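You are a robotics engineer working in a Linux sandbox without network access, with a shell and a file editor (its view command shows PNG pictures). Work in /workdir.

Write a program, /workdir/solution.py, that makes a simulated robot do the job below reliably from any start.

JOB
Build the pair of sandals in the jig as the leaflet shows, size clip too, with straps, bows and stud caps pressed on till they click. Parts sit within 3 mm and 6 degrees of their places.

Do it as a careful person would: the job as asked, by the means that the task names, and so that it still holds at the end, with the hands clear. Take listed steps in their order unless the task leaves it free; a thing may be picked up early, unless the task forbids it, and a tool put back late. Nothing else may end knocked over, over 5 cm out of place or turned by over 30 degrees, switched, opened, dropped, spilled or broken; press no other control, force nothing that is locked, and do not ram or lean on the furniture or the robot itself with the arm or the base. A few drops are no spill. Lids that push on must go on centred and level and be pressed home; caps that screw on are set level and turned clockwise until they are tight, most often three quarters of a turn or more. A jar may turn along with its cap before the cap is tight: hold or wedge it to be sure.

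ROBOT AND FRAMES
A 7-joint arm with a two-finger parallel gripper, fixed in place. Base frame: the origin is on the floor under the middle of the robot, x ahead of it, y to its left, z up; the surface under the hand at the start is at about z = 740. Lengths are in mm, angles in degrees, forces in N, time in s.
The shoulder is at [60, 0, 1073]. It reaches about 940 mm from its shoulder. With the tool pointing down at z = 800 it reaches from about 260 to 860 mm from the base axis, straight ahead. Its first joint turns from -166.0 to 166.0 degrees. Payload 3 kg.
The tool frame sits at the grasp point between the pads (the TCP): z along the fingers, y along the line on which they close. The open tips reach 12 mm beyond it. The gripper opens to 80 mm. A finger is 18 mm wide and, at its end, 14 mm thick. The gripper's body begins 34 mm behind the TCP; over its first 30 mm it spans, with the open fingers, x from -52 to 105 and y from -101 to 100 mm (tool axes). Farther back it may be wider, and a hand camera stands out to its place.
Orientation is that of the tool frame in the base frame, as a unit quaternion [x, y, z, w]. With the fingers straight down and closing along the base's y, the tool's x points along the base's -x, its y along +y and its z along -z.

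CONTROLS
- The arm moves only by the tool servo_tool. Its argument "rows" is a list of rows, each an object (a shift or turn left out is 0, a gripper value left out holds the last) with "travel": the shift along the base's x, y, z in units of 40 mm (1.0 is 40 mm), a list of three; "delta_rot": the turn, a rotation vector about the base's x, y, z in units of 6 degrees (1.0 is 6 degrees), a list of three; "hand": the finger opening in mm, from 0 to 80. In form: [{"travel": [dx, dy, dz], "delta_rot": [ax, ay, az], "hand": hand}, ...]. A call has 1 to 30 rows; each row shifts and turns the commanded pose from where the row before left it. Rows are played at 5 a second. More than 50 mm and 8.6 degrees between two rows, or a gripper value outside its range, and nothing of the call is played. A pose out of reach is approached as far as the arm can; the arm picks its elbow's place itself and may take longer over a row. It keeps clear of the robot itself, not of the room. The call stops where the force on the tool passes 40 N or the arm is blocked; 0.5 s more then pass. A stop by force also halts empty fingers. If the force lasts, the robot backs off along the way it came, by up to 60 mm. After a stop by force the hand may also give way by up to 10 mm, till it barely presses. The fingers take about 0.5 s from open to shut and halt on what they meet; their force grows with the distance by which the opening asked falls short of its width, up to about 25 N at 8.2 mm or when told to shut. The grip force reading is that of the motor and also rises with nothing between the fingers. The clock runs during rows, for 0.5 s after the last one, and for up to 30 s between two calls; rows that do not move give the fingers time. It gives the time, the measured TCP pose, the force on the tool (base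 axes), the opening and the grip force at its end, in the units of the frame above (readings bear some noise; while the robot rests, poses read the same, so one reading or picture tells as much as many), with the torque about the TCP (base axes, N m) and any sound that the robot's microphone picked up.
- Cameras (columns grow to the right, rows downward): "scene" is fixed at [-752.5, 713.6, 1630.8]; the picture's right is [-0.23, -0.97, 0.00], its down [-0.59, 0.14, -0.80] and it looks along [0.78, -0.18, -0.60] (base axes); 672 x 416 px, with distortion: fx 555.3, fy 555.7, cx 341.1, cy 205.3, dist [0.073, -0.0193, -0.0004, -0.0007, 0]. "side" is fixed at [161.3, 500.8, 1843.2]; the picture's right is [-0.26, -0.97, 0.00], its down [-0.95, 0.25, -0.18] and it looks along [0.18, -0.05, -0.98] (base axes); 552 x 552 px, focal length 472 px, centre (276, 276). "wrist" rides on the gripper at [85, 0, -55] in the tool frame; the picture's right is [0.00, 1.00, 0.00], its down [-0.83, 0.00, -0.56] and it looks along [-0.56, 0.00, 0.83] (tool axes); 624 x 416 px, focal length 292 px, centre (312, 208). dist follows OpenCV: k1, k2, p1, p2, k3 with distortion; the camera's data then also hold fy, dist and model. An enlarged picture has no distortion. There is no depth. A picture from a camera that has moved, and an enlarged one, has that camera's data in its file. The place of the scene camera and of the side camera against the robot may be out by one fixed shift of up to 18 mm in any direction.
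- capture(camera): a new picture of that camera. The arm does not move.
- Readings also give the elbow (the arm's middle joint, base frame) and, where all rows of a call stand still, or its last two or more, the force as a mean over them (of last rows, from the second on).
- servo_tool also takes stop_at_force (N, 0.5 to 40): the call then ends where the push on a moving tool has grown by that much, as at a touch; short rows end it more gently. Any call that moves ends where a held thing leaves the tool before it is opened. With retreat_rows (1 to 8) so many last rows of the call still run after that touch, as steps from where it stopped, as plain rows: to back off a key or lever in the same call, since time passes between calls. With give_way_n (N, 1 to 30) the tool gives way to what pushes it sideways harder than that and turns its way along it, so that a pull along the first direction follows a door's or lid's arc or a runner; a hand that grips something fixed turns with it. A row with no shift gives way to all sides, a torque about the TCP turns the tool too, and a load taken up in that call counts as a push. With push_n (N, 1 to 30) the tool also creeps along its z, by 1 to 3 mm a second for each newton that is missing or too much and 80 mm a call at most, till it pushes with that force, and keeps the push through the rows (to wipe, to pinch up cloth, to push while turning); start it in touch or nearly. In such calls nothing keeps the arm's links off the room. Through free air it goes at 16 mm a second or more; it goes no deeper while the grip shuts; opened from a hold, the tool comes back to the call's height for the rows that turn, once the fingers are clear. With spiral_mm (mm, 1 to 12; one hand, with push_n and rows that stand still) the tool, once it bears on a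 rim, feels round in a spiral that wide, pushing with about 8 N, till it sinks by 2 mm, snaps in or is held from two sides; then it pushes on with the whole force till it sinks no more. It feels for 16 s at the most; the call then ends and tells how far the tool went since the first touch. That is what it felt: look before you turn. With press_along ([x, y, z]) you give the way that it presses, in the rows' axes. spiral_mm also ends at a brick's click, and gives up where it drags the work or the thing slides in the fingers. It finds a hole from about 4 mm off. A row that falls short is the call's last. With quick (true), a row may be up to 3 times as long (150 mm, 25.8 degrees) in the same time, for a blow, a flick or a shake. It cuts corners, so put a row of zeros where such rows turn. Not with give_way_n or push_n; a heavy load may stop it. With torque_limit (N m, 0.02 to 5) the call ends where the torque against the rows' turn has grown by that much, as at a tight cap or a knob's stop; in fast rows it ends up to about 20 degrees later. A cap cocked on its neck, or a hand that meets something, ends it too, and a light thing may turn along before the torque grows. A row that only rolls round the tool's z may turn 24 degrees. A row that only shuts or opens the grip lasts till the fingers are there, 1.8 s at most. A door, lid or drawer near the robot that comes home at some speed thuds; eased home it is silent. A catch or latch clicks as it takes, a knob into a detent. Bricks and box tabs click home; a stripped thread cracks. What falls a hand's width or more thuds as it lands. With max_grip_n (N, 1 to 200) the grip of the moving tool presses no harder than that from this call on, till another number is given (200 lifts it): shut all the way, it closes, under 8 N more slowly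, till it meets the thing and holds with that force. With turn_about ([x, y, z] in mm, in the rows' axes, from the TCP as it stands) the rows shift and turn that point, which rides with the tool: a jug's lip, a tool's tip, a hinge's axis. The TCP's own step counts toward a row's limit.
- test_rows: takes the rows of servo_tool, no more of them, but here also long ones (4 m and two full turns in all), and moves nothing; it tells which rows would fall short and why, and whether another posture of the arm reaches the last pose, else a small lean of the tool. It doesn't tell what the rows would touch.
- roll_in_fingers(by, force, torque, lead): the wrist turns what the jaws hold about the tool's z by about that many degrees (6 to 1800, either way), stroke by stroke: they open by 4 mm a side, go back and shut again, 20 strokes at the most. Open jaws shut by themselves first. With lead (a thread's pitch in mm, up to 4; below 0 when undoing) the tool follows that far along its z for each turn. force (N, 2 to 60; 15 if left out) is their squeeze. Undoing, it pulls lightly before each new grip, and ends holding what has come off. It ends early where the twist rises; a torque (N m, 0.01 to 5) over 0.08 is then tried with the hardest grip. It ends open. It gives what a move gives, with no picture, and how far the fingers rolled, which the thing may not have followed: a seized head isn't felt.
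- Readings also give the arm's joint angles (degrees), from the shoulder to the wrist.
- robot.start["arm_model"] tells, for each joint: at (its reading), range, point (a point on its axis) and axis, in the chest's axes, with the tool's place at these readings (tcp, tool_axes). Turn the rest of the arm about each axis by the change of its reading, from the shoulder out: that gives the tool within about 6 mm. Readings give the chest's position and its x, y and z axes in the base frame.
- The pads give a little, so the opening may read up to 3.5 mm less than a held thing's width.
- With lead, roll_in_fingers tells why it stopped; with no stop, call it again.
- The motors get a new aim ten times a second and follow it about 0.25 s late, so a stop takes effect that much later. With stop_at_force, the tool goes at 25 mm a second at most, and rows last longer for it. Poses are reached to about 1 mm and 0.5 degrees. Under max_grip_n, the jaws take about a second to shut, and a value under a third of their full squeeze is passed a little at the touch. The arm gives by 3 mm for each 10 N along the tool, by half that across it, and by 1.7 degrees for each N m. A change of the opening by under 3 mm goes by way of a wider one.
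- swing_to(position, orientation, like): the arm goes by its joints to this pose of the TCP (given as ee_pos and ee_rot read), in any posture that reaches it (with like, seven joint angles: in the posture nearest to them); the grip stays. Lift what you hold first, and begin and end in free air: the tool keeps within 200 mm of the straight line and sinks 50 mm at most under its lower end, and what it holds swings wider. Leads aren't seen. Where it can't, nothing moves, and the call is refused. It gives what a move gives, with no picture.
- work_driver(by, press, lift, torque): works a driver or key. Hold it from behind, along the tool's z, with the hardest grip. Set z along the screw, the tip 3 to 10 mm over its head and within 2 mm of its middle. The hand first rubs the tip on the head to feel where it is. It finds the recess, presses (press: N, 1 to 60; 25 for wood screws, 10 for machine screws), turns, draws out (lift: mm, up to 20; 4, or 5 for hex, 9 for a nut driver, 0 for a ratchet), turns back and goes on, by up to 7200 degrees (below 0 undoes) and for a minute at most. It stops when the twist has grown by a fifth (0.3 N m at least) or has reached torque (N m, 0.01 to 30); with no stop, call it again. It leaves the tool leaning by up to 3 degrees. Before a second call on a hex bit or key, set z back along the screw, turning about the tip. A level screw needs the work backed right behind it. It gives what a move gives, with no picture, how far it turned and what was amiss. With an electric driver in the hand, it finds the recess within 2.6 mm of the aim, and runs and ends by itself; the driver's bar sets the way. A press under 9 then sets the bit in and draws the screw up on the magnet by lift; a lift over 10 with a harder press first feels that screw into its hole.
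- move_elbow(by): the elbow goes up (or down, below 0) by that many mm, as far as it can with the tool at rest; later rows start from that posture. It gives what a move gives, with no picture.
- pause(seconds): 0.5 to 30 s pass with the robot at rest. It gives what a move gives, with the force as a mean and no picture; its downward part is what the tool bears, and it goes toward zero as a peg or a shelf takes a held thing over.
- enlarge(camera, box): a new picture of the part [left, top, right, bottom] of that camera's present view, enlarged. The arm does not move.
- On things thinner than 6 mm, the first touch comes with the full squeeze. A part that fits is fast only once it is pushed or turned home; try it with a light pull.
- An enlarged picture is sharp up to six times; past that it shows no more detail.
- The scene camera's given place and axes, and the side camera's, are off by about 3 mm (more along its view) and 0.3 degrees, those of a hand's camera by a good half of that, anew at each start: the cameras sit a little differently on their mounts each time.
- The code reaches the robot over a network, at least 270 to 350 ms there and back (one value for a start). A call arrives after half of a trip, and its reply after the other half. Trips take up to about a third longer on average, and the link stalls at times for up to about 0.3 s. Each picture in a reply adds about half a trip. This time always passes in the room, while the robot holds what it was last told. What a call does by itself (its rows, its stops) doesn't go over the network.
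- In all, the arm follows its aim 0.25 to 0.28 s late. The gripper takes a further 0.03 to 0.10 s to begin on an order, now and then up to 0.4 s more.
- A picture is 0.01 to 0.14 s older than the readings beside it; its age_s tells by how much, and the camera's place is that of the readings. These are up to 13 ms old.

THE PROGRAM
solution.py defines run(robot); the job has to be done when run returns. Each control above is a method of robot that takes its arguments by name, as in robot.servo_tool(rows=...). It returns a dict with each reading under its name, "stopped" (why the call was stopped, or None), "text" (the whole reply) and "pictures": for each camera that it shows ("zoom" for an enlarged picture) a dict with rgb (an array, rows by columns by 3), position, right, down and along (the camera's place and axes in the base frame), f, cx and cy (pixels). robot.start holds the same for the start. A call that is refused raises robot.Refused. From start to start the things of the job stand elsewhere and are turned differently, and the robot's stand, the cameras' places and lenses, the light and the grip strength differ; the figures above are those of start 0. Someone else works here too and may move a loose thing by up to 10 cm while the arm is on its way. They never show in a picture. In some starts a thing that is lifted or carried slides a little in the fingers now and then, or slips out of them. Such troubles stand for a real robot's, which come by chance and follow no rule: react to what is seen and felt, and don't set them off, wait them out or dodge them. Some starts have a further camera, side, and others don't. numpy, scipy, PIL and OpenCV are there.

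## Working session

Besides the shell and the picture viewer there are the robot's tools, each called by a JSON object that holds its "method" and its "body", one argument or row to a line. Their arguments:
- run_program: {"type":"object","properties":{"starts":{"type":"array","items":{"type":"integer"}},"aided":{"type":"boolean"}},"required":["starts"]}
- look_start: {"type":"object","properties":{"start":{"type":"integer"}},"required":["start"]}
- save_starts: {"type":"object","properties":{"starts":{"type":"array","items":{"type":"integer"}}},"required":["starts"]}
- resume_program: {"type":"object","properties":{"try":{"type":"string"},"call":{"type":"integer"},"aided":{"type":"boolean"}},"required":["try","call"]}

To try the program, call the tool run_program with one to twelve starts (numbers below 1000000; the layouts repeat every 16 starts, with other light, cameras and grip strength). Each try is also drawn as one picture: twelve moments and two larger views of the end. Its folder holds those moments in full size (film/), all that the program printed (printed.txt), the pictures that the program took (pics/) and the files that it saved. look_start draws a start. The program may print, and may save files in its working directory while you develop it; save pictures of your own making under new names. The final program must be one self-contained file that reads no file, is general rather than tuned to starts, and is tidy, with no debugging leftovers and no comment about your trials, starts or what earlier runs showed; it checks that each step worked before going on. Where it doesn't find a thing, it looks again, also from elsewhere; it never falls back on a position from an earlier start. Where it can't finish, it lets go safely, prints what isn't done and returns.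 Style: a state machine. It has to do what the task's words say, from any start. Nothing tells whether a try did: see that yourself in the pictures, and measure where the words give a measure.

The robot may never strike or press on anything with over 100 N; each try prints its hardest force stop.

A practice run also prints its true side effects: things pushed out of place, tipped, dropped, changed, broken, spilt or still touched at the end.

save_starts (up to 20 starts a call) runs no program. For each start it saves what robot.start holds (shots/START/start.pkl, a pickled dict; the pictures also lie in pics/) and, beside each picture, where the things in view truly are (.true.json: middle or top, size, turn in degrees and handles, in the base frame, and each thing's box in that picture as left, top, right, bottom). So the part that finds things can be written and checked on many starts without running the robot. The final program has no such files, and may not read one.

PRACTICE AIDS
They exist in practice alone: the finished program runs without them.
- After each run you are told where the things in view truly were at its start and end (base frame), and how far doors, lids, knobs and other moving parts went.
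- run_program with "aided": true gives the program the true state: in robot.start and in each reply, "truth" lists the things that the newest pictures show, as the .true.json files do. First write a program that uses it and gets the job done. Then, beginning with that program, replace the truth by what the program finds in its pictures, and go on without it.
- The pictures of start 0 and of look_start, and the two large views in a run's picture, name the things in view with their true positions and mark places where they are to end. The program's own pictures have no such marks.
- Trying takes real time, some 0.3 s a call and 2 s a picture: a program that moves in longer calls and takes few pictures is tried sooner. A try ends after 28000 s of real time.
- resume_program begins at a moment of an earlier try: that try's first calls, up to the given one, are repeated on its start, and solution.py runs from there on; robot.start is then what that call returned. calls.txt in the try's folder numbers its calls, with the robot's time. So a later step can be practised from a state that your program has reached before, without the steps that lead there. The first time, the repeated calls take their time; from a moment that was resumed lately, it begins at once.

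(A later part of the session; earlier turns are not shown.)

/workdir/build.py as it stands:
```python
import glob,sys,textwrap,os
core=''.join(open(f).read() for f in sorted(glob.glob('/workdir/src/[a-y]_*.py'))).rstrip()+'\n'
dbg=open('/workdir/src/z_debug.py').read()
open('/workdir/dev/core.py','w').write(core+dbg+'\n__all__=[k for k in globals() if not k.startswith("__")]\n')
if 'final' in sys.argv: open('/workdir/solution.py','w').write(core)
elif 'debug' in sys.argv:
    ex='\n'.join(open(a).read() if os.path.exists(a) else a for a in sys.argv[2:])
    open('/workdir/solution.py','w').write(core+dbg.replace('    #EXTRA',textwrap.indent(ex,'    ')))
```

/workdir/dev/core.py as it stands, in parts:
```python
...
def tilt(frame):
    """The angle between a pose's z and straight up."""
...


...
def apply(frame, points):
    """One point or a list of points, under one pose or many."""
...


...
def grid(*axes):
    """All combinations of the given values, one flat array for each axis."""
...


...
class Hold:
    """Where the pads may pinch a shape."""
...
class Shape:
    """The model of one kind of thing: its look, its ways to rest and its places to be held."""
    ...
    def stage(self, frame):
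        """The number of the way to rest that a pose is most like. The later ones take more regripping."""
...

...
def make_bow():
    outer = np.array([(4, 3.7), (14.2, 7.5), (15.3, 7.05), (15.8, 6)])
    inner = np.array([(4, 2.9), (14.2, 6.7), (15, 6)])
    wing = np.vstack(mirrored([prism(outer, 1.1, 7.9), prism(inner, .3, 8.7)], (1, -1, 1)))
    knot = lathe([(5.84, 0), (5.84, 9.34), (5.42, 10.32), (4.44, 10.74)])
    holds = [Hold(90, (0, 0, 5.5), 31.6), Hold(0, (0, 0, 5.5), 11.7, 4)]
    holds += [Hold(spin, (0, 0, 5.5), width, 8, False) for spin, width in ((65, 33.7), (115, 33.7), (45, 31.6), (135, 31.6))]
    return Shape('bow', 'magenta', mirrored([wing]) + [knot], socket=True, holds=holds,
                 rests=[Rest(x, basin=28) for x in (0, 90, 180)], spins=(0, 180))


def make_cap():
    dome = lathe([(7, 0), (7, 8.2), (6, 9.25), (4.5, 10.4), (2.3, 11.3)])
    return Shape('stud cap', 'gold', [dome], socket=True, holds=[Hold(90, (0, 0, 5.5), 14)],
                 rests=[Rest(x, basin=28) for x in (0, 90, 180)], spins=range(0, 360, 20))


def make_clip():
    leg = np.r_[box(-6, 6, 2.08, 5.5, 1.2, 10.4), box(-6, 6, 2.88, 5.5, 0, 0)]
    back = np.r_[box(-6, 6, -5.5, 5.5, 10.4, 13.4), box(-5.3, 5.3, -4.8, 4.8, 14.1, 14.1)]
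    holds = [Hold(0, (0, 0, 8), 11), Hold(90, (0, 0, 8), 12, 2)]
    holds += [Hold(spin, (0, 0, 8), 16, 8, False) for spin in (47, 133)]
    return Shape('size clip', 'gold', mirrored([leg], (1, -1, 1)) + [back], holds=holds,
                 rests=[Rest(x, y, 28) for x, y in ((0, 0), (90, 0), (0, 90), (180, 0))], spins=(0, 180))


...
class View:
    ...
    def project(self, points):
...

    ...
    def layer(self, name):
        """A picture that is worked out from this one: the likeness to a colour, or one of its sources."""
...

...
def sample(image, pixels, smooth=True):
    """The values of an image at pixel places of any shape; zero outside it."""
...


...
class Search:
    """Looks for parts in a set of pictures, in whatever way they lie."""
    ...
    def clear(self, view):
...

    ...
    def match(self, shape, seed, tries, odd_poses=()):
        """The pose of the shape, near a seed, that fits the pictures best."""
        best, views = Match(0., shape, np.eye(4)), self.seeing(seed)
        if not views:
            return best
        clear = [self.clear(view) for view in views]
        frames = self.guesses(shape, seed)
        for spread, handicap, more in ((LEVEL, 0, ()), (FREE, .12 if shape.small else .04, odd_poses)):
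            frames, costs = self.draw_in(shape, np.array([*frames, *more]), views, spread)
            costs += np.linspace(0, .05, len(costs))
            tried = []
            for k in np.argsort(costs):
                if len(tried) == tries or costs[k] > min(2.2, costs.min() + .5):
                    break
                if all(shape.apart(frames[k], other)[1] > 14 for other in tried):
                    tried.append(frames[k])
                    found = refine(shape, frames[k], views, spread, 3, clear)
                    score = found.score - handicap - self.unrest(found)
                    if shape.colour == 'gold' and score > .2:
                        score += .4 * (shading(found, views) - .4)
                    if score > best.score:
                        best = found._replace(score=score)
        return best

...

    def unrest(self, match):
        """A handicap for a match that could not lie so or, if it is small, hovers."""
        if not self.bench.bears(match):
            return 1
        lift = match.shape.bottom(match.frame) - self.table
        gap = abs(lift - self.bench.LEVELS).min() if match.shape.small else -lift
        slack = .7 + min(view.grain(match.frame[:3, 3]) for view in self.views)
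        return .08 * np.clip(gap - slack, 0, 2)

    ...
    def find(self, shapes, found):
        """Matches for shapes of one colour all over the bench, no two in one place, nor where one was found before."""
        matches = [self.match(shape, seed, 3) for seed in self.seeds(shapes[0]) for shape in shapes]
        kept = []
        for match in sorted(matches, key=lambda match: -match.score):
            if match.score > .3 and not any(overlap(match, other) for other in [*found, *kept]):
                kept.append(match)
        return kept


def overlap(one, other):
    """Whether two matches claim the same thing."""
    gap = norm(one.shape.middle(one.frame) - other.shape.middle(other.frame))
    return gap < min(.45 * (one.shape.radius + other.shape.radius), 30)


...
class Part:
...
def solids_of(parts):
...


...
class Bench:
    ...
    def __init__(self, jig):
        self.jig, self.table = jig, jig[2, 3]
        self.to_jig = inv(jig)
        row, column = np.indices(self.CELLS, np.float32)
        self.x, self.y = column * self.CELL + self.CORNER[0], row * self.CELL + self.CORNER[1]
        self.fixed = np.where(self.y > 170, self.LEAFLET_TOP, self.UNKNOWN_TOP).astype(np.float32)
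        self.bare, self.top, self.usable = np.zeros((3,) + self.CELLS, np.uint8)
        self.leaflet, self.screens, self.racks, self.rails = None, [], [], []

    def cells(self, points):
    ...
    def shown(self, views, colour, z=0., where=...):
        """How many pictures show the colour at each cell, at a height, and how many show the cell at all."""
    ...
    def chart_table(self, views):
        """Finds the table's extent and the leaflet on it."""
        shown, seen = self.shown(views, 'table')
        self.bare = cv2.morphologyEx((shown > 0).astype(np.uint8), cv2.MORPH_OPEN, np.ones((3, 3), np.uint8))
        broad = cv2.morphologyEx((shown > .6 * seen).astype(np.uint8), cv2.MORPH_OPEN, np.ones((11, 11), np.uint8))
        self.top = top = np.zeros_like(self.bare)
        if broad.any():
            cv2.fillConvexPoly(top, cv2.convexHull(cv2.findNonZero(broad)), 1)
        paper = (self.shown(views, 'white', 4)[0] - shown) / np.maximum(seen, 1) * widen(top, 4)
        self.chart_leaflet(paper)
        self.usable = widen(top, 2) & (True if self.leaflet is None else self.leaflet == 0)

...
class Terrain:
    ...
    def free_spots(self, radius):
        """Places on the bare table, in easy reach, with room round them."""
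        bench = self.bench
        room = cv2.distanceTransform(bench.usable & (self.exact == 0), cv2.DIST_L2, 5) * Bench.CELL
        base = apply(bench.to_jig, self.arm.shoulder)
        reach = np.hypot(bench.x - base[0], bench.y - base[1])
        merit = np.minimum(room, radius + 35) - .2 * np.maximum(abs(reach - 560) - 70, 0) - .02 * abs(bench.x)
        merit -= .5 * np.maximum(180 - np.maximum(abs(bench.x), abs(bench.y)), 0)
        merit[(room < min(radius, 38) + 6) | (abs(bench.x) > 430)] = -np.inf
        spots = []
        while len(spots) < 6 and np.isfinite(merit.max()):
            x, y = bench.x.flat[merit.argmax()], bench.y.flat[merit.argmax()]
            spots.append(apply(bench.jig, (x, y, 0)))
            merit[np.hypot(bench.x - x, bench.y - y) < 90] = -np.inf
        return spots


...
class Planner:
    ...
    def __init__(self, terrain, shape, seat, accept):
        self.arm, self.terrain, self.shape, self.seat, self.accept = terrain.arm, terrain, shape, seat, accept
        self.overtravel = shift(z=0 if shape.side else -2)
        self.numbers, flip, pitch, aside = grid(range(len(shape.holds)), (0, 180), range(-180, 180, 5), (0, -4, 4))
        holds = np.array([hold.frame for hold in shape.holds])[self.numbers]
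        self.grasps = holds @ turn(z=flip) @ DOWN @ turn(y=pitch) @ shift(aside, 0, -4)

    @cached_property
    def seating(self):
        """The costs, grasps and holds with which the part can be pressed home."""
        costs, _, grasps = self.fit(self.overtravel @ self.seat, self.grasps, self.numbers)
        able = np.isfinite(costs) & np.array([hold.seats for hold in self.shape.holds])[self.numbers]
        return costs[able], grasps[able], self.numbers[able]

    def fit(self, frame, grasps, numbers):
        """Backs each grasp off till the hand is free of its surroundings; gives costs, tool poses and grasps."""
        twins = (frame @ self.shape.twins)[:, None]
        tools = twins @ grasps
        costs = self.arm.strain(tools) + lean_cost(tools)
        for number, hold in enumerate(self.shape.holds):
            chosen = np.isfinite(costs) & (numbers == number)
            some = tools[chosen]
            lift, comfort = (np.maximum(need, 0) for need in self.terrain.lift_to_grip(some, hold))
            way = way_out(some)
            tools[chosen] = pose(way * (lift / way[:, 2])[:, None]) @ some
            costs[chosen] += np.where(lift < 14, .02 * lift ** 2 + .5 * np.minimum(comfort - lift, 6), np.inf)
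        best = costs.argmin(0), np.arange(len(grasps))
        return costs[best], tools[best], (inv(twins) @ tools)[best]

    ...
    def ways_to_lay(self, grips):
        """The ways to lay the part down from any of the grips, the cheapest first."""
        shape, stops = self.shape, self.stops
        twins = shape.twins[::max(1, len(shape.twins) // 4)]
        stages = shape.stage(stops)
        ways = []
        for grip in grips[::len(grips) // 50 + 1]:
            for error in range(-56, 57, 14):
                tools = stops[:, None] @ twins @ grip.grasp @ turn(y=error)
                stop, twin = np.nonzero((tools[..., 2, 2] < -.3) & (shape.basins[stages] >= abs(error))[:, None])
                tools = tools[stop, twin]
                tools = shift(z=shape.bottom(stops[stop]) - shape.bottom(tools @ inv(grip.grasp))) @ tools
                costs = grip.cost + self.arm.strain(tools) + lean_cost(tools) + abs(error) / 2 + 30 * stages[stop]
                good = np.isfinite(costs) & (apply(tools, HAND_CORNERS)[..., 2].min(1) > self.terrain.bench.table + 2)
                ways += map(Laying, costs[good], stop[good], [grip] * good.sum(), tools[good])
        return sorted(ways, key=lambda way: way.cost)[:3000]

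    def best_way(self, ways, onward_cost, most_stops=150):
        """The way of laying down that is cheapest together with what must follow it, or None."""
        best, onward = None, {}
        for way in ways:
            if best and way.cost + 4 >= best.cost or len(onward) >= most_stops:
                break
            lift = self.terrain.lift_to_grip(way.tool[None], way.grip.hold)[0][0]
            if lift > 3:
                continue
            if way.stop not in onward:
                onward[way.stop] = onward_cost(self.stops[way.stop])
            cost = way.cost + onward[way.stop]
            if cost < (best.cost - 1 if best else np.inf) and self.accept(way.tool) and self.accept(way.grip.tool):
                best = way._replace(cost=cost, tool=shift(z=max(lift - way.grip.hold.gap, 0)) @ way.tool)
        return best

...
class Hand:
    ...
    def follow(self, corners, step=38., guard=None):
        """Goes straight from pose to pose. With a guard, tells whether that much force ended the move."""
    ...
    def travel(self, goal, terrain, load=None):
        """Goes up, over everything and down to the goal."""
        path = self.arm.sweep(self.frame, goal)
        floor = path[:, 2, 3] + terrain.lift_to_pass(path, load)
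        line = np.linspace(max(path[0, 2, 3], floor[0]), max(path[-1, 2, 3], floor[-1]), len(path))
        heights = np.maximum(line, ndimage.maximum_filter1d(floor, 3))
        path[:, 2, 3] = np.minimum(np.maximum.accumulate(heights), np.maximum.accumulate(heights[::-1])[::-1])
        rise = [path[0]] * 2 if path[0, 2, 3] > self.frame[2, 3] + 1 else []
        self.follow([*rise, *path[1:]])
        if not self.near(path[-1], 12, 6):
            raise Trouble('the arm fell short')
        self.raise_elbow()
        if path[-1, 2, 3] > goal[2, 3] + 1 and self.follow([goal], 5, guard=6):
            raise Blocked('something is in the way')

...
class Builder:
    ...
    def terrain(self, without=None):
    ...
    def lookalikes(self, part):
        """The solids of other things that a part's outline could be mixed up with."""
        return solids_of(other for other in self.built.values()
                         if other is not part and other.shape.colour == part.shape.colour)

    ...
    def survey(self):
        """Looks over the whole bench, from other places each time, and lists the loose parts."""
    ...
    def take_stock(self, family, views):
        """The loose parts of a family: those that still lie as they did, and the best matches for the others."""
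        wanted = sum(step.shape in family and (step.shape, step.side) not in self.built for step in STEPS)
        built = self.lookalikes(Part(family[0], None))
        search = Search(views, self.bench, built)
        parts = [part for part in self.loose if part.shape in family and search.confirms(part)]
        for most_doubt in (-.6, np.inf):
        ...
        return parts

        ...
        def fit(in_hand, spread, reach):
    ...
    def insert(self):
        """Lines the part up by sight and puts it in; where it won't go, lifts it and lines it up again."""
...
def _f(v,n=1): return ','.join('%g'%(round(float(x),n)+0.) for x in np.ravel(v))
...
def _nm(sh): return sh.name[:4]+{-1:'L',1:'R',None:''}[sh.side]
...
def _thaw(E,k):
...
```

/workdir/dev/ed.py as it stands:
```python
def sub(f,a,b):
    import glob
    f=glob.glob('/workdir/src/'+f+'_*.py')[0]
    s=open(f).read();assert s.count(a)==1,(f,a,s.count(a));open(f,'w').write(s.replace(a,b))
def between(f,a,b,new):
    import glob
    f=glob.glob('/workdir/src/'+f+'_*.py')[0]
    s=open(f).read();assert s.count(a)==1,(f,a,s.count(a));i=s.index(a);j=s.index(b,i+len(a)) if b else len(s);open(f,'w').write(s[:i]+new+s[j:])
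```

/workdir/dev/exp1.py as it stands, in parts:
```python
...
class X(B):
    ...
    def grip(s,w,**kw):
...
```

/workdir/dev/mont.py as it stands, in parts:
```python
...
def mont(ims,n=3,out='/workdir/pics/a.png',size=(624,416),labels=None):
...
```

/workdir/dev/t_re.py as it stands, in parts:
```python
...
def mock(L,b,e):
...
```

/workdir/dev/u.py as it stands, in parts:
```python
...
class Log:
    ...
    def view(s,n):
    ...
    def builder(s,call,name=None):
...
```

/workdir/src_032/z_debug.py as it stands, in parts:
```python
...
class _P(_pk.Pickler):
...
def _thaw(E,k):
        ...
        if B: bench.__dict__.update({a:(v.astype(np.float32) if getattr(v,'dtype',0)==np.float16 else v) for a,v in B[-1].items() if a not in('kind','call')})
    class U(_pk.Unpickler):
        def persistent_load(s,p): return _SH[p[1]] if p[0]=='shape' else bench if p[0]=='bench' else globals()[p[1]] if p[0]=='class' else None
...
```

View /workdir/pics/a.png

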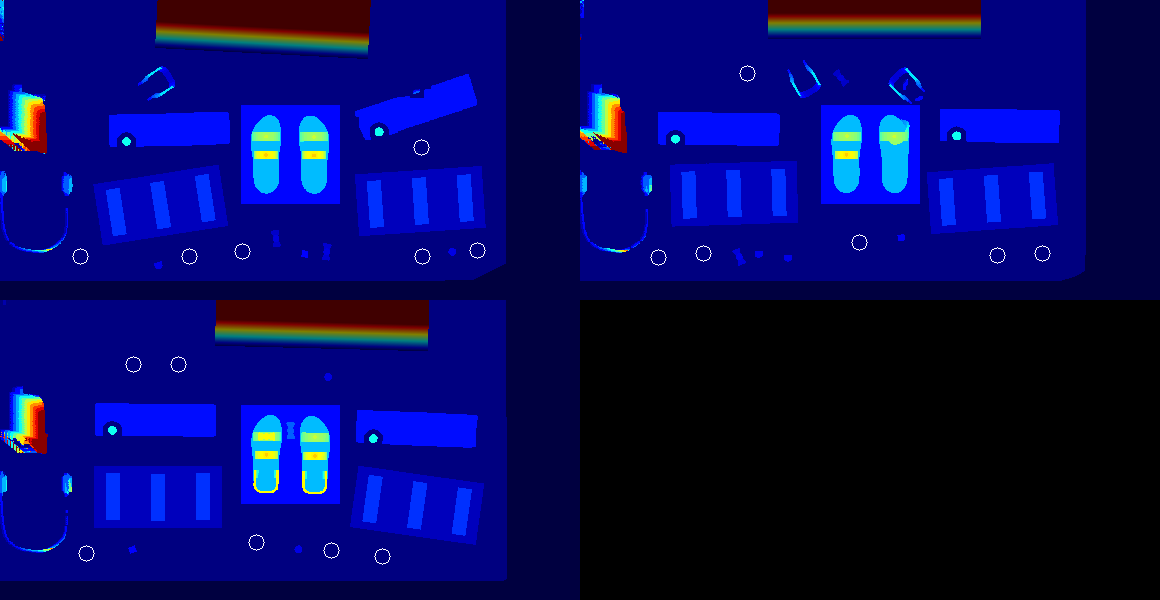

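```bash
cd /workdir && cat > /tmp/e1.py <<'E'
import sys; sys.path.insert(0,'dev')
from ed import *
sub('b',"score = found.score - handicap - self.unrest(found)","score = found.score - handicap - self.unrest(found) - 1.5 * max(self.hidden(found, views) - .4, 0)")
sub('b','''    def unrest(self, match):''','''    def hidden(self, match, views):
        """The share of a match that the pictures do not show."""
        points = apply(match.frame, match.shape.skin)
        return 1 - np.mean([sample(self.clear(view), view.project(points), False) for view in views])

    def unrest(self, match):''')
sub('b','''            if match.score > .3 and not any(overlap(match, other) for other in [*found, *kept]):
''','''            if match.score > .3 and not (overlaps(match, kept, .45) or overlaps(match, found, .15)):
''')
between('b','def overlap(one, other):',None,'''def overlaps(match, others, share):
    """Whether a match lies so near to any of the others, by a share of their sizes, that it claims the same thing."""
    middle = match.shape.middle(match.frame)
    return any(norm(middle - other.shape.middle(other.frame)) < share * min(match.shape.radius + other.shape.radius, 66)
               for other in others)
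''')
sub('e','''        return solids_of(other for other in self.built.values()
''','''        return solids_of(other for other in [*self.loose, *self.built.values()]
''')
sub('e',"        built = self.lookalikes(Part(family[0], None))\n","        built = solids_of(part for part in self.built.values() if part.shape in family)\n")
E
python3 /tmp/e1.py && python3 build.py && cd dev && cat t_re.py t_sv.py; python3 t_re.py 033_start60:365 033_start60:404 033_start60:430 033_start63:406 033_start63:433
```

```text
from u import *
import multiprocessing as mp, core
cv2.setNumThreads(1)
# t_re.py RUN:surveycall ... replays first survey, that survey, the locate after it and plans
def mock(L,b,e):
    class H:
        arm=L.arm; n=e['view']-1; frame=np.eye(4)
        def look(s,*a): s.n+=1; return L.view(s.n)
        def can_reach(s,T): return True
        def viewpoints(s,p,r,c,*a): return [np.eye(4)]*c
        def __getattr__(s,n): return lambda *a,**k:np.eye(4)
    b.hand=H(); return b
def job(a):
    r,c=a.split(':'); L=Log(r); o=[a]
    e=[e for e in L.states if e['name']=='SURVEY'][0]; b0=mock(L,L.builder(e['call'],'SURVEY'),e); t=time.time(); b0.survey(); o+=['%.0fs'%(time.time()-t),len(b0.loose),len(b0.bench.racks)]
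    b=L.builder(int(c),'SURVEY'); mock(L,b,b.e); b.bench=b0.bench; b.survey(); J=b.bench.to_jig
    o.append('\n  '+' '.join(f'{_nm(p.shape)}({_f(apply(J,p.middle),0)})'+(f't{norm(tipping(UP,p.frame[:3,2])):.0f}' if p.frame[2,2]<.98 else '') for p in b.loose))
    e=[e for e in L.states if e['call']>int(c) and e['name']=='LOCATE'][0]; old=L.builder(e['call'],'LOCATE').part
    b.part=p=min(b.loose,key=lambda p:norm(p.middle-old.middle)); b.hand.n=e['view']-1; s=b.locate()
    P=b.planner(); t=time.time(); G=P.any_grips(p.frame)
    o+=['\n  ',s.name,_nm(p.shape),_p(J@p.frame),'any',len(G),G and f'{G[0].cost:.0f} {G[0].hold.point}','direct',len(P.direct_grips(p.frame)),'lay %.0f'%P.lay_down(G[::len(G)//50+1])[0],'%.0fs'%(time.time()-t)]
    t=time.time(); sh=P.shove(p.frame); o+=['shove',sh and (_f(apply(J,sh[0][:3,3]),0),_f(J[:3,:3]@sh[0][:3,2]),_f(J[:3,:3]@sh[1],0)),'%.0fs'%(time.time()-t)]
    print(*o,flush=True)
    pickle.dump((b.bench.__dict__,[(_SH.index(q.shape),q.frame) for q in [p]+[q for q in b.loose if q is not p]+list(b.built.values())],L.start),open(f"/tmp/re_{r}.pkl","wb")); im=hmap(P.terrain)
    for q in b.bench.cells(apply(p.frame,p.shape.skin)).astype(int): im[-1-q[1],q[0]]=255
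    if sh:
        q=b.bench.cells(np.array([sh[0][:3,3],sh[0][:3,3]+sh[1]])).astype(int); q[:,1]=len(im)-1-q[:,1]; cv2.arrowedLine(im,tuple(q[0].tolist()),tuple(q[1].tolist()),(0,0,255),2)
    return im[90:400,100:600]
if __name__=='__main__':
    D=sys.argv[1:]; mont(mp.Pool(2).map(job,D,1),2,size=(875,542),labels=D)
from u import *
import multiprocessing as mp
cv2.setNumThreads(1)
def sv(d):
    L=Log(d);a=[e for e in L.states if e['name']=='SURVEY'][0];V=[L.view(n) for n in range(a['view'],(L.states+[dict(view=len(L.raw))])[[e is a for e in L.states].index(True)+1]['view'])]
    b=Builder.__new__(Builder);b.bench=Bench(L.jig);b.loose=[];b.built={};b.misses=[];b.surveys=b.tries=0
    class H:
        arm=L.arm;it=iter(V+V[:2])
        def look(s,*a): return next(s.it)
        def can_reach(s,T): return True
        def __getattr__(s,n): return lambda *a,**k:np.eye(4)
    b.hand=H();t=time.time();b.survey();T=L.start.get('truth') or [];o=[]
    for tr in T:
        P=[p for p in b.loose if any(sh.name in tr['name'] for sh in family_of(p.shape))]
        p=min(P,key=lambda p:norm(p.middle-tr['centre']),default=None)
        if not p or norm(p.middle-tr['centre'])>7 or p.shape.radius>25 and p.shape.name not in tr['name']: o.append(f"MISS {tr['name']} {_f(apply(b.bench.to_jig,tr['centre']),0)} {p and _nm(p.shape)} {p and _f(p.middle-tr['centre'],0)}")
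    X=[f'{_nm(p.shape)}({_f(apply(b.bench.to_jig,p.middle),0)})' for p in b.loose if min(norm(p.middle-tr['centre']) for tr in T)>7]
    print(d,'%.0fs'%(time.time()-t),len(b.loose),*o,'extra',*X,''.join(_nm(p.shape)[4:] for p in b.loose),flush=True)
    B=b.bench.__dict__;pickle.dump((B,[(_SH.index(p.shape),p.frame) for p in b.loose],L.start),open(f'/tmp/sv_{d}.pkl','wb'))
    return hmap(b.terrain())[40:400,50:650]
if __name__=='__main__':
    D=sys.argv[1:] or ['011_start0','012_start1']+[f'014_start{k}' for k in (2,4,5,6,7,10,13,14,15)]
    mont(mp.Pool(2).map(sv,D,1),3,size=(600,360),labels=D)
The instep strap is not where it was seen.
The toe strap is not where it was seen.
The instep strap is not where it was seen.multiprocessing.pool.RemoteTraceback: 
"""
Traceback (most recent call last):
  File "/workdir/dev/t_re.py", line 21, in job
    o+=['\n  ',s.name,_nm(p.shape),_p(J@p.frame),'any',len(G),G and f'{G[0].cost:.0f} {G[0].hold.point}','direct',len(P.direct_grips(p.frame)),'lay %.0f'%P.lay_down(G[::len(G)//50+1])[0],'%.0fs'%(time.time()-t)]
                                                                                                                                                          ~~~~~~~~~~^^^^^^^^^^^^^^^^^^^
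TypeError: Planner.lay_down() missing 1 required positional argument: 'frame'
"""

The above exception was the direct cause of the following exception:

Traceback (most recent call last):
  File "/workdir/dev/t_re.py", line 30, in <module>
    D=sys.argv[1:]; mont(mp.Pool(2).map(job,D,1),2,size=(875,542),labels=D)
                         ~~~~~~~~~~~~~~^^^^^^^^^
TypeError: Planner.lay_down() missing 1 required positional argument: 'frame'
```

```bash
cd /workdir/dev && cat > t_re2.py <<'E'
"""replays later surveys: RUN[:call]"""
from u import *
import multiprocessing as mp, core
from t_re import mock
cv2.setNumThreads(1)
def job(a):
    r,c=a; L=Log(r); b=L.builder(int(c),'SURVEY'); mock(L,b,b.e); old=list(b.loose); F=[]
    f=Search.find
    def find(s,*a):
        m=f(s,*a); F[:]=m[:4]; return m
    Search.find=find; b.survey(); Search.find=f; J=b.bench.to_jig
    k=[i for i,x in enumerate(L.E) if x is b.e][0]; k=next(i for i in range(k+1,len(L.E)) if L.E[i]['kind']=='state'); was=[p for p in _thaw(L.E,k).loose if all(norm(p.middle-q.middle)>.01 for q in old)]
    d=lambda p:f'{_nm(p.shape)}({_f(apply(J,p.shape.middle(p.frame)),0)})t{tilt(p.frame):.0f}'
    new=[p for p in b.loose if p not in old]
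    same=len(new)==len(was) and all(min(norm(p.middle-q.middle) for q in was)<5 for p in new)
    if not same or len(sys.argv)<4: print(r,c,'was',*map(d,was),'| now',*map(d,new),'| last find',*[d(m)+'%.2f'%m.score for m in F],flush=True)
if __name__=='__main__':
    A=[]
    for a in sys.argv[1:]:
        A+=[a.split(':')] if ':' in a else [(a,e['call']) for e in Log(a).states if e['name']=='SURVEY'][1:]
    mp.Pool(2).map(job,A,1); print(len(A),'surveys')
E
python3 t_re2.py 033_start60:365 033_start60:404 033_start60:430 033_start63:406 033_start63:433; cat v.py | head -20; python3 - <<'E'
from u import *
L=Log('033_start60'); ims=[]; P=np.array([660,432,748.])
for n in list(range(104,114))+list(range(123,133)):
    v=L.view(n); q=v.project(P)
    if sample(v.layer('open'),q,False): ims.append(cv2.getRectSubPix(v.rgb[...,::-1].copy(),(110,110),tuple(q)))
mont(ims[:8],4,size=(260,260))
E
```

```text
033_start60 404 was inst(37,54,30)t60 | now inst(90,128,6)t90 | last find inst(90,128,6)t900.83 toe (-482,70,20)t1410.32 toe (-467,-161,11)t880.32 toe (-41,-58,25)t890.31
033_start60 365 was toe (56,45,38)t72 | now inst(89,128,5)t90 | last find inst(89,128,5)t900.78 toe (-482,69,22)t1440.31 toe (-65,22,16)t880.31 inst(81,-37,40)t1400.31
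033_start60 430 was toe (50,44,42)t73 | now inst(90,128,6)t88 | last find inst(90,128,6)t880.76 toe (-49,-97,35)t1430.40 toe (-464,-163,15)t880.38
033_start63 406 was inst(67,32,35)t124 | now inst(-1,-11,25)t85 | last find toe (-484,71,17)t1390.37 inst(-1,-11,25)t850.32
033_start63 433 was toe (-72,43,32)t140 | now toe (-83,-96,37)t138 | last find toe (-83,-96,37)t1380.37 toe (-57,-59,28)t760.32 heel(51,-21,31)t870.30
5 surveys
from u import *
# v.py run view[:call] ...   draws the parts as known at the state at that call
L=None;ims=[];lab=[]
for a in sys.argv[1:]:
    if '_' in a: L=Log(a);continue
    n,_,c=a.partition(':');v=L.view(int(n));I=[]
    if c=='h': e=[e for e in L.E if e['kind']=='inhand' and e['view']==int(n)][0];I=[(_SH[e['shape']],v.tool@e['after'])]
    elif c: b=L.builder(int(c));I=[(p.shape,p.frame) for p in [*b.loose,*b.built.values()]]
    ims.append(draw(v,I,clear=v.clear_of(fingers=c!='h')));lab.append(n)
mont(ims,min(4,len(ims)),size=(468,312) if len(ims)>3 else (624,416),labels=lab)
```

View /workdir/pics/a.png

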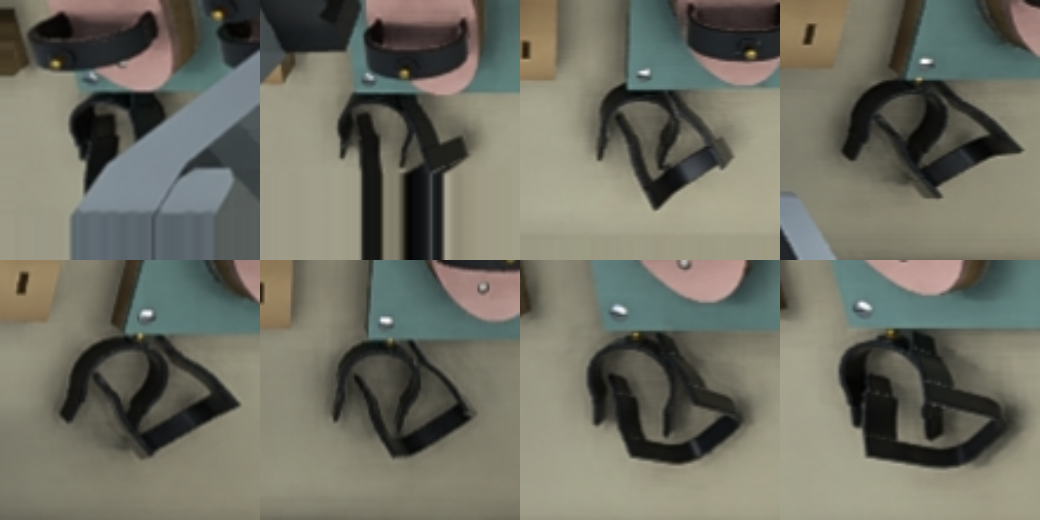

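```bash
cd /workdir && cat > /tmp/e1.py <<'E'
import sys; sys.path.insert(0,'dev')
from ed import *
sub('c','''        self.bare, self.top, self.usable = np.zeros((3,) + self.CELLS, np.uint8)
''','''        self.bare, self.top, self.usable = np.zeros((3,) + self.CELLS, np.uint8)
        self.brink = np.zeros(self.CELLS, np.float32)  # 1 at the table's edge, 0 well away from it
''')
sub('c','''        paper = (self.shown(views, 'white', 4)''','''        self.brink = np.maximum(1 - cv2.distanceTransform(top, cv2.DIST_L2, 5) / 140, 0)
        paper = (self.shown(views, 'white', 4)''')
sub('c',"        merit -= .5 * np.maximum(180 - np.maximum(abs(bench.x), abs(bench.y)), 0)\n","        merit -= .5 * np.maximum(180 - np.maximum(abs(bench.x), abs(bench.y)), 0) + 15 * bench.brink\n")
sub('c',"while len(spots) < 6 and","while len(spots) < 8 and")
sub('c','''        stages = shape.stage(stops)
''','''        stages, places = shape.stage(stops), shape.middle(stops)
        stop_costs = 30 * stages + 12 * sample(bench.brink, bench.cells(places))
''')
sub('c',"        shape, stops = self.shape, self.stops\n","        shape, stops, bench = self.shape, self.stops, self.terrain.bench\n")
sub('c',"+ abs(error) / 2 + 30 * stages[stop]\n","+ abs(error) / 2 + stop_costs[stop]\n                costs += norm(places[stop] - grip.tool[:3, 3], axis=1) / 150\n")
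sub('c',".min(1) > self.terrain.bench.table + 2)",".min(1) > bench.table + 2)")
sub('c',"most_stops=150","most_stops=200")
sub('d',"self.follow([*rise, *path[1:]])","self.follow([*rise, *path[1:]], 38 if load is None else 20)")
sub('c',"(0, -4, 4))","(0, -4, 4, -6, 6))")
sub('a','''    return Shape('bow',''','''    holds += [Hold(90, (x, 0, z), width, 14, False, 20, cant=90) for x, z, width in ((0, 5.4, 10.8), (-15, 4.5, 8.4), (15, 4.5, 8.4))]
    return Shape('bow',''')
sub('a','''    return Shape('stud cap', 'gold', [dome], socket=True, holds=[Hold(90, (0, 0, 5.5), 14)],
''','''    holds = [Hold(90, (0, 0, 5.5), 14), Hold(90, (0, 0, 5.6), 11.3, 14, False, 20, cant=90)]
    return Shape('stud cap', 'gold', [dome], socket=True, holds=holds,
''')
sub('a','''    return Shape('size clip',''','''    holds += [Hold(90, (0, 0, 7), 14.1, 14, False, 20, cant=90)]
    return Shape('size clip',''')
E
python3 /tmp/e1.py && python3 build.py && cd dev && python3 - <<'E'
s=open('../src/z_debug.py').read()
s=s.replace("    class U(_pk.Unpickler):","        if B and 'brink' not in B[-1]: bench.brink=np.maximum(1-cv2.distanceTransform(bench.top,cv2.DIST_L2,5)/140,0)\n    class U(_pk.Unpickler):")
open('../src/z_debug.py','w').write(s)
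E
cd ..; python3 build.py; cd dev; (OMP_NUM_THREADS=1 timeout 560 python3 t_x.py bow,stud,size 80 032_start58 > /tmp/a.txt 2>&1 & OMP_NUM_THREADS=1 timeout 560 python3 t_x.py bow,stud,size 80 032_start56 > /tmp/b.txt 2>&1; wait); cat /tmp/a.txt /tmp/b.txt
```

```text
032_start58 bow 8 of 80 {0: 33, 1: 10, 2: 2, 3: 3, 4: 4, 5: 4, 6: 4, 7: 5, 8: 7} 0(-359,127|129)g0 0(-167,3|182)g0 0(-323,223|80)g0NOSHOVE 1(-275,227|33)g0NOSHOVE 2(48,180|15)g0 2(-308,198|68)g0NOSHOVE 1(108,-57|257)g0 1(13,-156|350)g0 24s
032_start58 stud 15 of 80 {0: 55, 1: 10} 0(-359,127|129)g0NOSHOVE 2(352,-151|387)g0 1(-147,-43|229)g0 2(-107,75|112)g0 0(189,-16|221)g0 1(-89,149|41)g0 1(-324,228|82)g0NOSHOVE 0(-275,233|33)g0NOSHOVE 0(187,-162|366)g0 1(90,-109|308)g0 0(111,-92|291)g0 2(138,-18|219)g0 1(-25,152|41)g0 2(48,180|15)g0 1(-249,198|8)g0NOSHOVE 39s
032_start58 size 15 of 80 {0: 23, 1: 22, 2: 4, 3: 3, 4: 13} 0(-359,127|129)g0NOSHOVE 0(351,113|187)g0 2(-270,151|43)g0 3(-9,-122|316)g0 0(189,-16|221)g0 3(-323,223|80)g0NOSHOVE 2(107,65|135)g0 0(-275,233|33)g0NOSHOVE 3(187,-162|366)g0 2(-252,8|176)g0 3(111,-92|291)g0 1(141,-12|213)g0 0(47,180|15)g0 2(-361,-150|355)g0 3(-137,99|88)g0 21s
032_start56 bow 12 of 80 {0: 29, 1: 15, 2: 1, 3: 2, 4: 5, 5: 5, 6: 2, 7: 5, 8: 4} 2(275,183|24)g0 0(248,187|20)g0 0(144,10|199)g0 1(-256,-12|250)g0 1(337,148|86)g0 1(141,-13|223)g0 0(47,180|33)g0 2(295,197|23)g0 1(-133,209|8)g0 0(331,195|59)g0 1(108,-57|269)g0 1(166,1|208)g0 25s
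032_start56 stud 16 of 80 {0: 57, 1: 7} 0(275,183|24)g0 1(244,190|17)g0 1(147,5|204)g0 2(-9,-122|336)g0 0(-107,75|142)g0 1(287,-32|242)g0 1(134,96|115)g0 1(90,-109|321)g0 2(111,-92|303)g0 1(141,-13|222)g0 0(41,206|8)g0NOSHOVE 1(-253,116|143)g0 2(-161,223|11)g0 1(292,192|23)g0 0(327,182|57)g0 1(224,96|112)g0 42s
032_start56 size 15 of 80 {0: 34, 1: 18, 2: 2, 3: 2, 4: 9} 0(249,-32|239)g0 2(245,181|26)g0 1(-114,28|190)g0 0(144,10|199)g0 1(-4,-127|340)g0 2(-258,20|222)g0 1(288,-33|244)g0 1(337,147|87)g0 2(319,181|51)g0 0(41,206|8)g0NOSHOVE 1(-252,117|142)g0 2(-162,230|11)g0 0(295,197|23)g0 2(331,187|61)g0 3(331,195|59)g0NOSHOVE 19s
```

```bash
cd /workdir && cat > /tmp/e1.py <<'E'
import sys; sys.path.insert(0,'dev')
from ed import *
sub('c','''        self.numbers, flip, pitch, aside = grid(range(len(shape.holds)), (0, 180), range(-180, 180, 5), (0, -4, 4, -6, 6))
''','''        self.numbers, flip, pitch, aside = grid(range(len(shape.holds)), (0, 180), range(-180, 180, 5),
                                                (0, -4, 4, -6, 6))
        self.firm = np.array([hold.seats for hold in shape.holds])[self.numbers] & (abs(aside) < 5)
''')
between('c',"        costs, _, grasps = self.fit(self.overtravel @ self.seat","\n    def fit(",'''        numbers = self.numbers[self.firm]
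        costs, _, grasps = self.fit(self.overtravel @ self.seat, self.grasps[self.firm], numbers)
        able = np.isfinite(costs)
        return costs[able], grasps[able], numbers[able]
''')
E
python3 /tmp/e1.py && python3 build.py && (cd dev && time timeout 550 python3 t_plan.py 2>&1 | cut -c1-200 | tail -20); python3 build.py debug "RESUME=('033_start60',365)"
```

```text
020_start24 heel(-113,162) c14 w3 l16 VIA
020_start25 heel(245,211) c1 w48 l1 VIA | heel(-421,66) c12 w3 l14 VIA | bow(-22,-159) c14 w12 l10
020_start26 bow(39,-143) c13 w12 l0 | bow(85,145) c14 w12 l5
020_start27 heel(312,135) c9 w3 l11 VIA | bow(74,-155) c13 w12 l5
020_start29 heel(-72,-106) c13 w3 l3 VIA | size(0,172) c14 w11 l25
020_start28 heel(73,137) c14 w48 l19 | size(62,-167) c3 w12 l10 VIA 3s
023_start46 bow(128,104) c12 w34 l0 VIA | stud(-123,15) c12 w14 l15 | size(66,112) c8 w12 l0 VIA
020_start39 heel(387,175) c1 w48 l16 VIA | bow(-87,-182) c14 w12 l10 | size(-13,149) c3 w12 l5 VIA
023_start47 heel(-268,142) c19 w48 l4 | heel(141,37) c9 w3 l11 VIA | bow(-29,-168) c13 w12 l5
028_start48 heel(338,236) c16 w3 l21 VIA
028_start49 toe (267,175) c11 w16 l25 | heel(102,107) c16 w48 l10 | bow(-27,-149) c14 w12 l5 | size(-23,134) c4 w12 l15 VIA
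028_start50 toe (257,161) c14 w54 l35 VIA | heel(167,170) c7 w48 l26 VIA | bow(49,-183) c12 w12 l5 | size(-16,188) c25 w16 l20 VIA
028_start51 heel(141,149) c10 w3 l19 VIA | heel(-213,85) c0 w48 l6 VIA
028_start52 heel(-291,151) c23 w3 l24 VIA
028_start53 toe (309,216) c15 w54 l35 | heel(91,149) c11 w48 l9 | heel(-392,178) c22 w3 l26 VIA
029_start54 toe (342,156) c18 w16 l35 | heel(-105,144) c13 w3 l19 VIA | bow(260,166) c24 w34 l30 VIA
real	0m28.530s
user	0m51.891s
sys	0m3.413s
```

{"method": "resume_program", "body": {
  "try": "033_start60",
  "call": 365,
  "aided": true
}}

```text
start 60: the program ran to its end; ended at 1431 s after 452 calls; force stops 0; side effects: none; picture: runs/034_start60/film.png
truly, at the start (base frame, mm): rubber outsole middle [551.0, 220.0, 772.0], turned -41.0 degrees; cork midsole middle [261.0, 533.0, 766.0], turned -43.0 degrees; pink footbed middle [687.0, 102.0, 762.0], turned -41.0 degrees; rubber outsole middle [326.0, 472.0, 772.0], turned -43.0 degrees; cork midsole middle [619.0, 161.0, 766.0], turned -41.0 degrees; pink footbed middle [195.0, 595.0, 762.0], turned -43.0 degrees; size clip middle [435.0, 234.0, 747.0], turned 144.0 degrees; heel strap middle [520.0, 597.0, 748.0], turned -15.0 degrees; instep strap middle [338.0, 656.0, 774.0], turned -46.0 degrees; toe strap middle [402.0, 699.0, 762.0], turned 83.0 degrees; pink bow middle [178.0, 437.0, 745.0], turned -112.0 degrees; gold stud cap middle [245.0, 366.0, 746.0], turned -176.0 degrees; heel strap middle [657.0, 442.0, 748.0], turned 179.0 degrees; instep strap middle [740.0, 264.0, 774.0], turned -46.0 degrees; toe strap middle [760.0, 379.0, 762.0], turned 118.0 degrees; pink bow middle [575.0, 546.0, 745.0], turned 85.0 degrees
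truly, at the end (base frame, mm): rubber outsole middle [476.0, 430.0, 764.0], turned -45.0 degrees; cork midsole middle [476.0, 431.0, 765.0], turned -45.0 degrees; pink footbed middle [476.0, 431.0, 773.0], turned -45.0 degrees; rubber outsole middle [543.0, 363.0, 764.0], turned -45.0 degrees; cork midsole middle [543.0, 363.0, 765.0], turned -45.0 degrees; pink footbed middle [543.0, 363.0, 773.0], turned -45.0 degrees; size clip middle [423.0, 378.0, 810.0], turned 135.0 degrees; heel strap middle [504.0, 324.0, 788.0], turned -45.0 degrees; instep strap middle [475.0, 430.0, 790.0], turned -45.0 degrees; toe strap middle [501.0, 456.0, 784.0], turned 135.0 degrees; pink bow middle [568.0, 388.0, 808.0], turned 136.0 degrees; gold stud cap middle [475.0, 430.0, 821.0], turned 173.0 degrees; heel strap middle [437.0, 392.0, 788.0], turned -45.0 degrees; instep strap middle [542.0, 362.0, 790.0], turned -45.0 degrees; toe strap middle [568.0, 388.0, 784.0], turned 135.0 degrees; pink bow middle [501.0, 456.0, 808.0], turned 135.0 degrees
Both sandals are built.
```

```bash
cd /workdir && cp -r src src_034; python3 build.py debug "DROP_STEPS=range(4,17); DROP_N=5" dev/drop.py
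```

```text
(no output)
```

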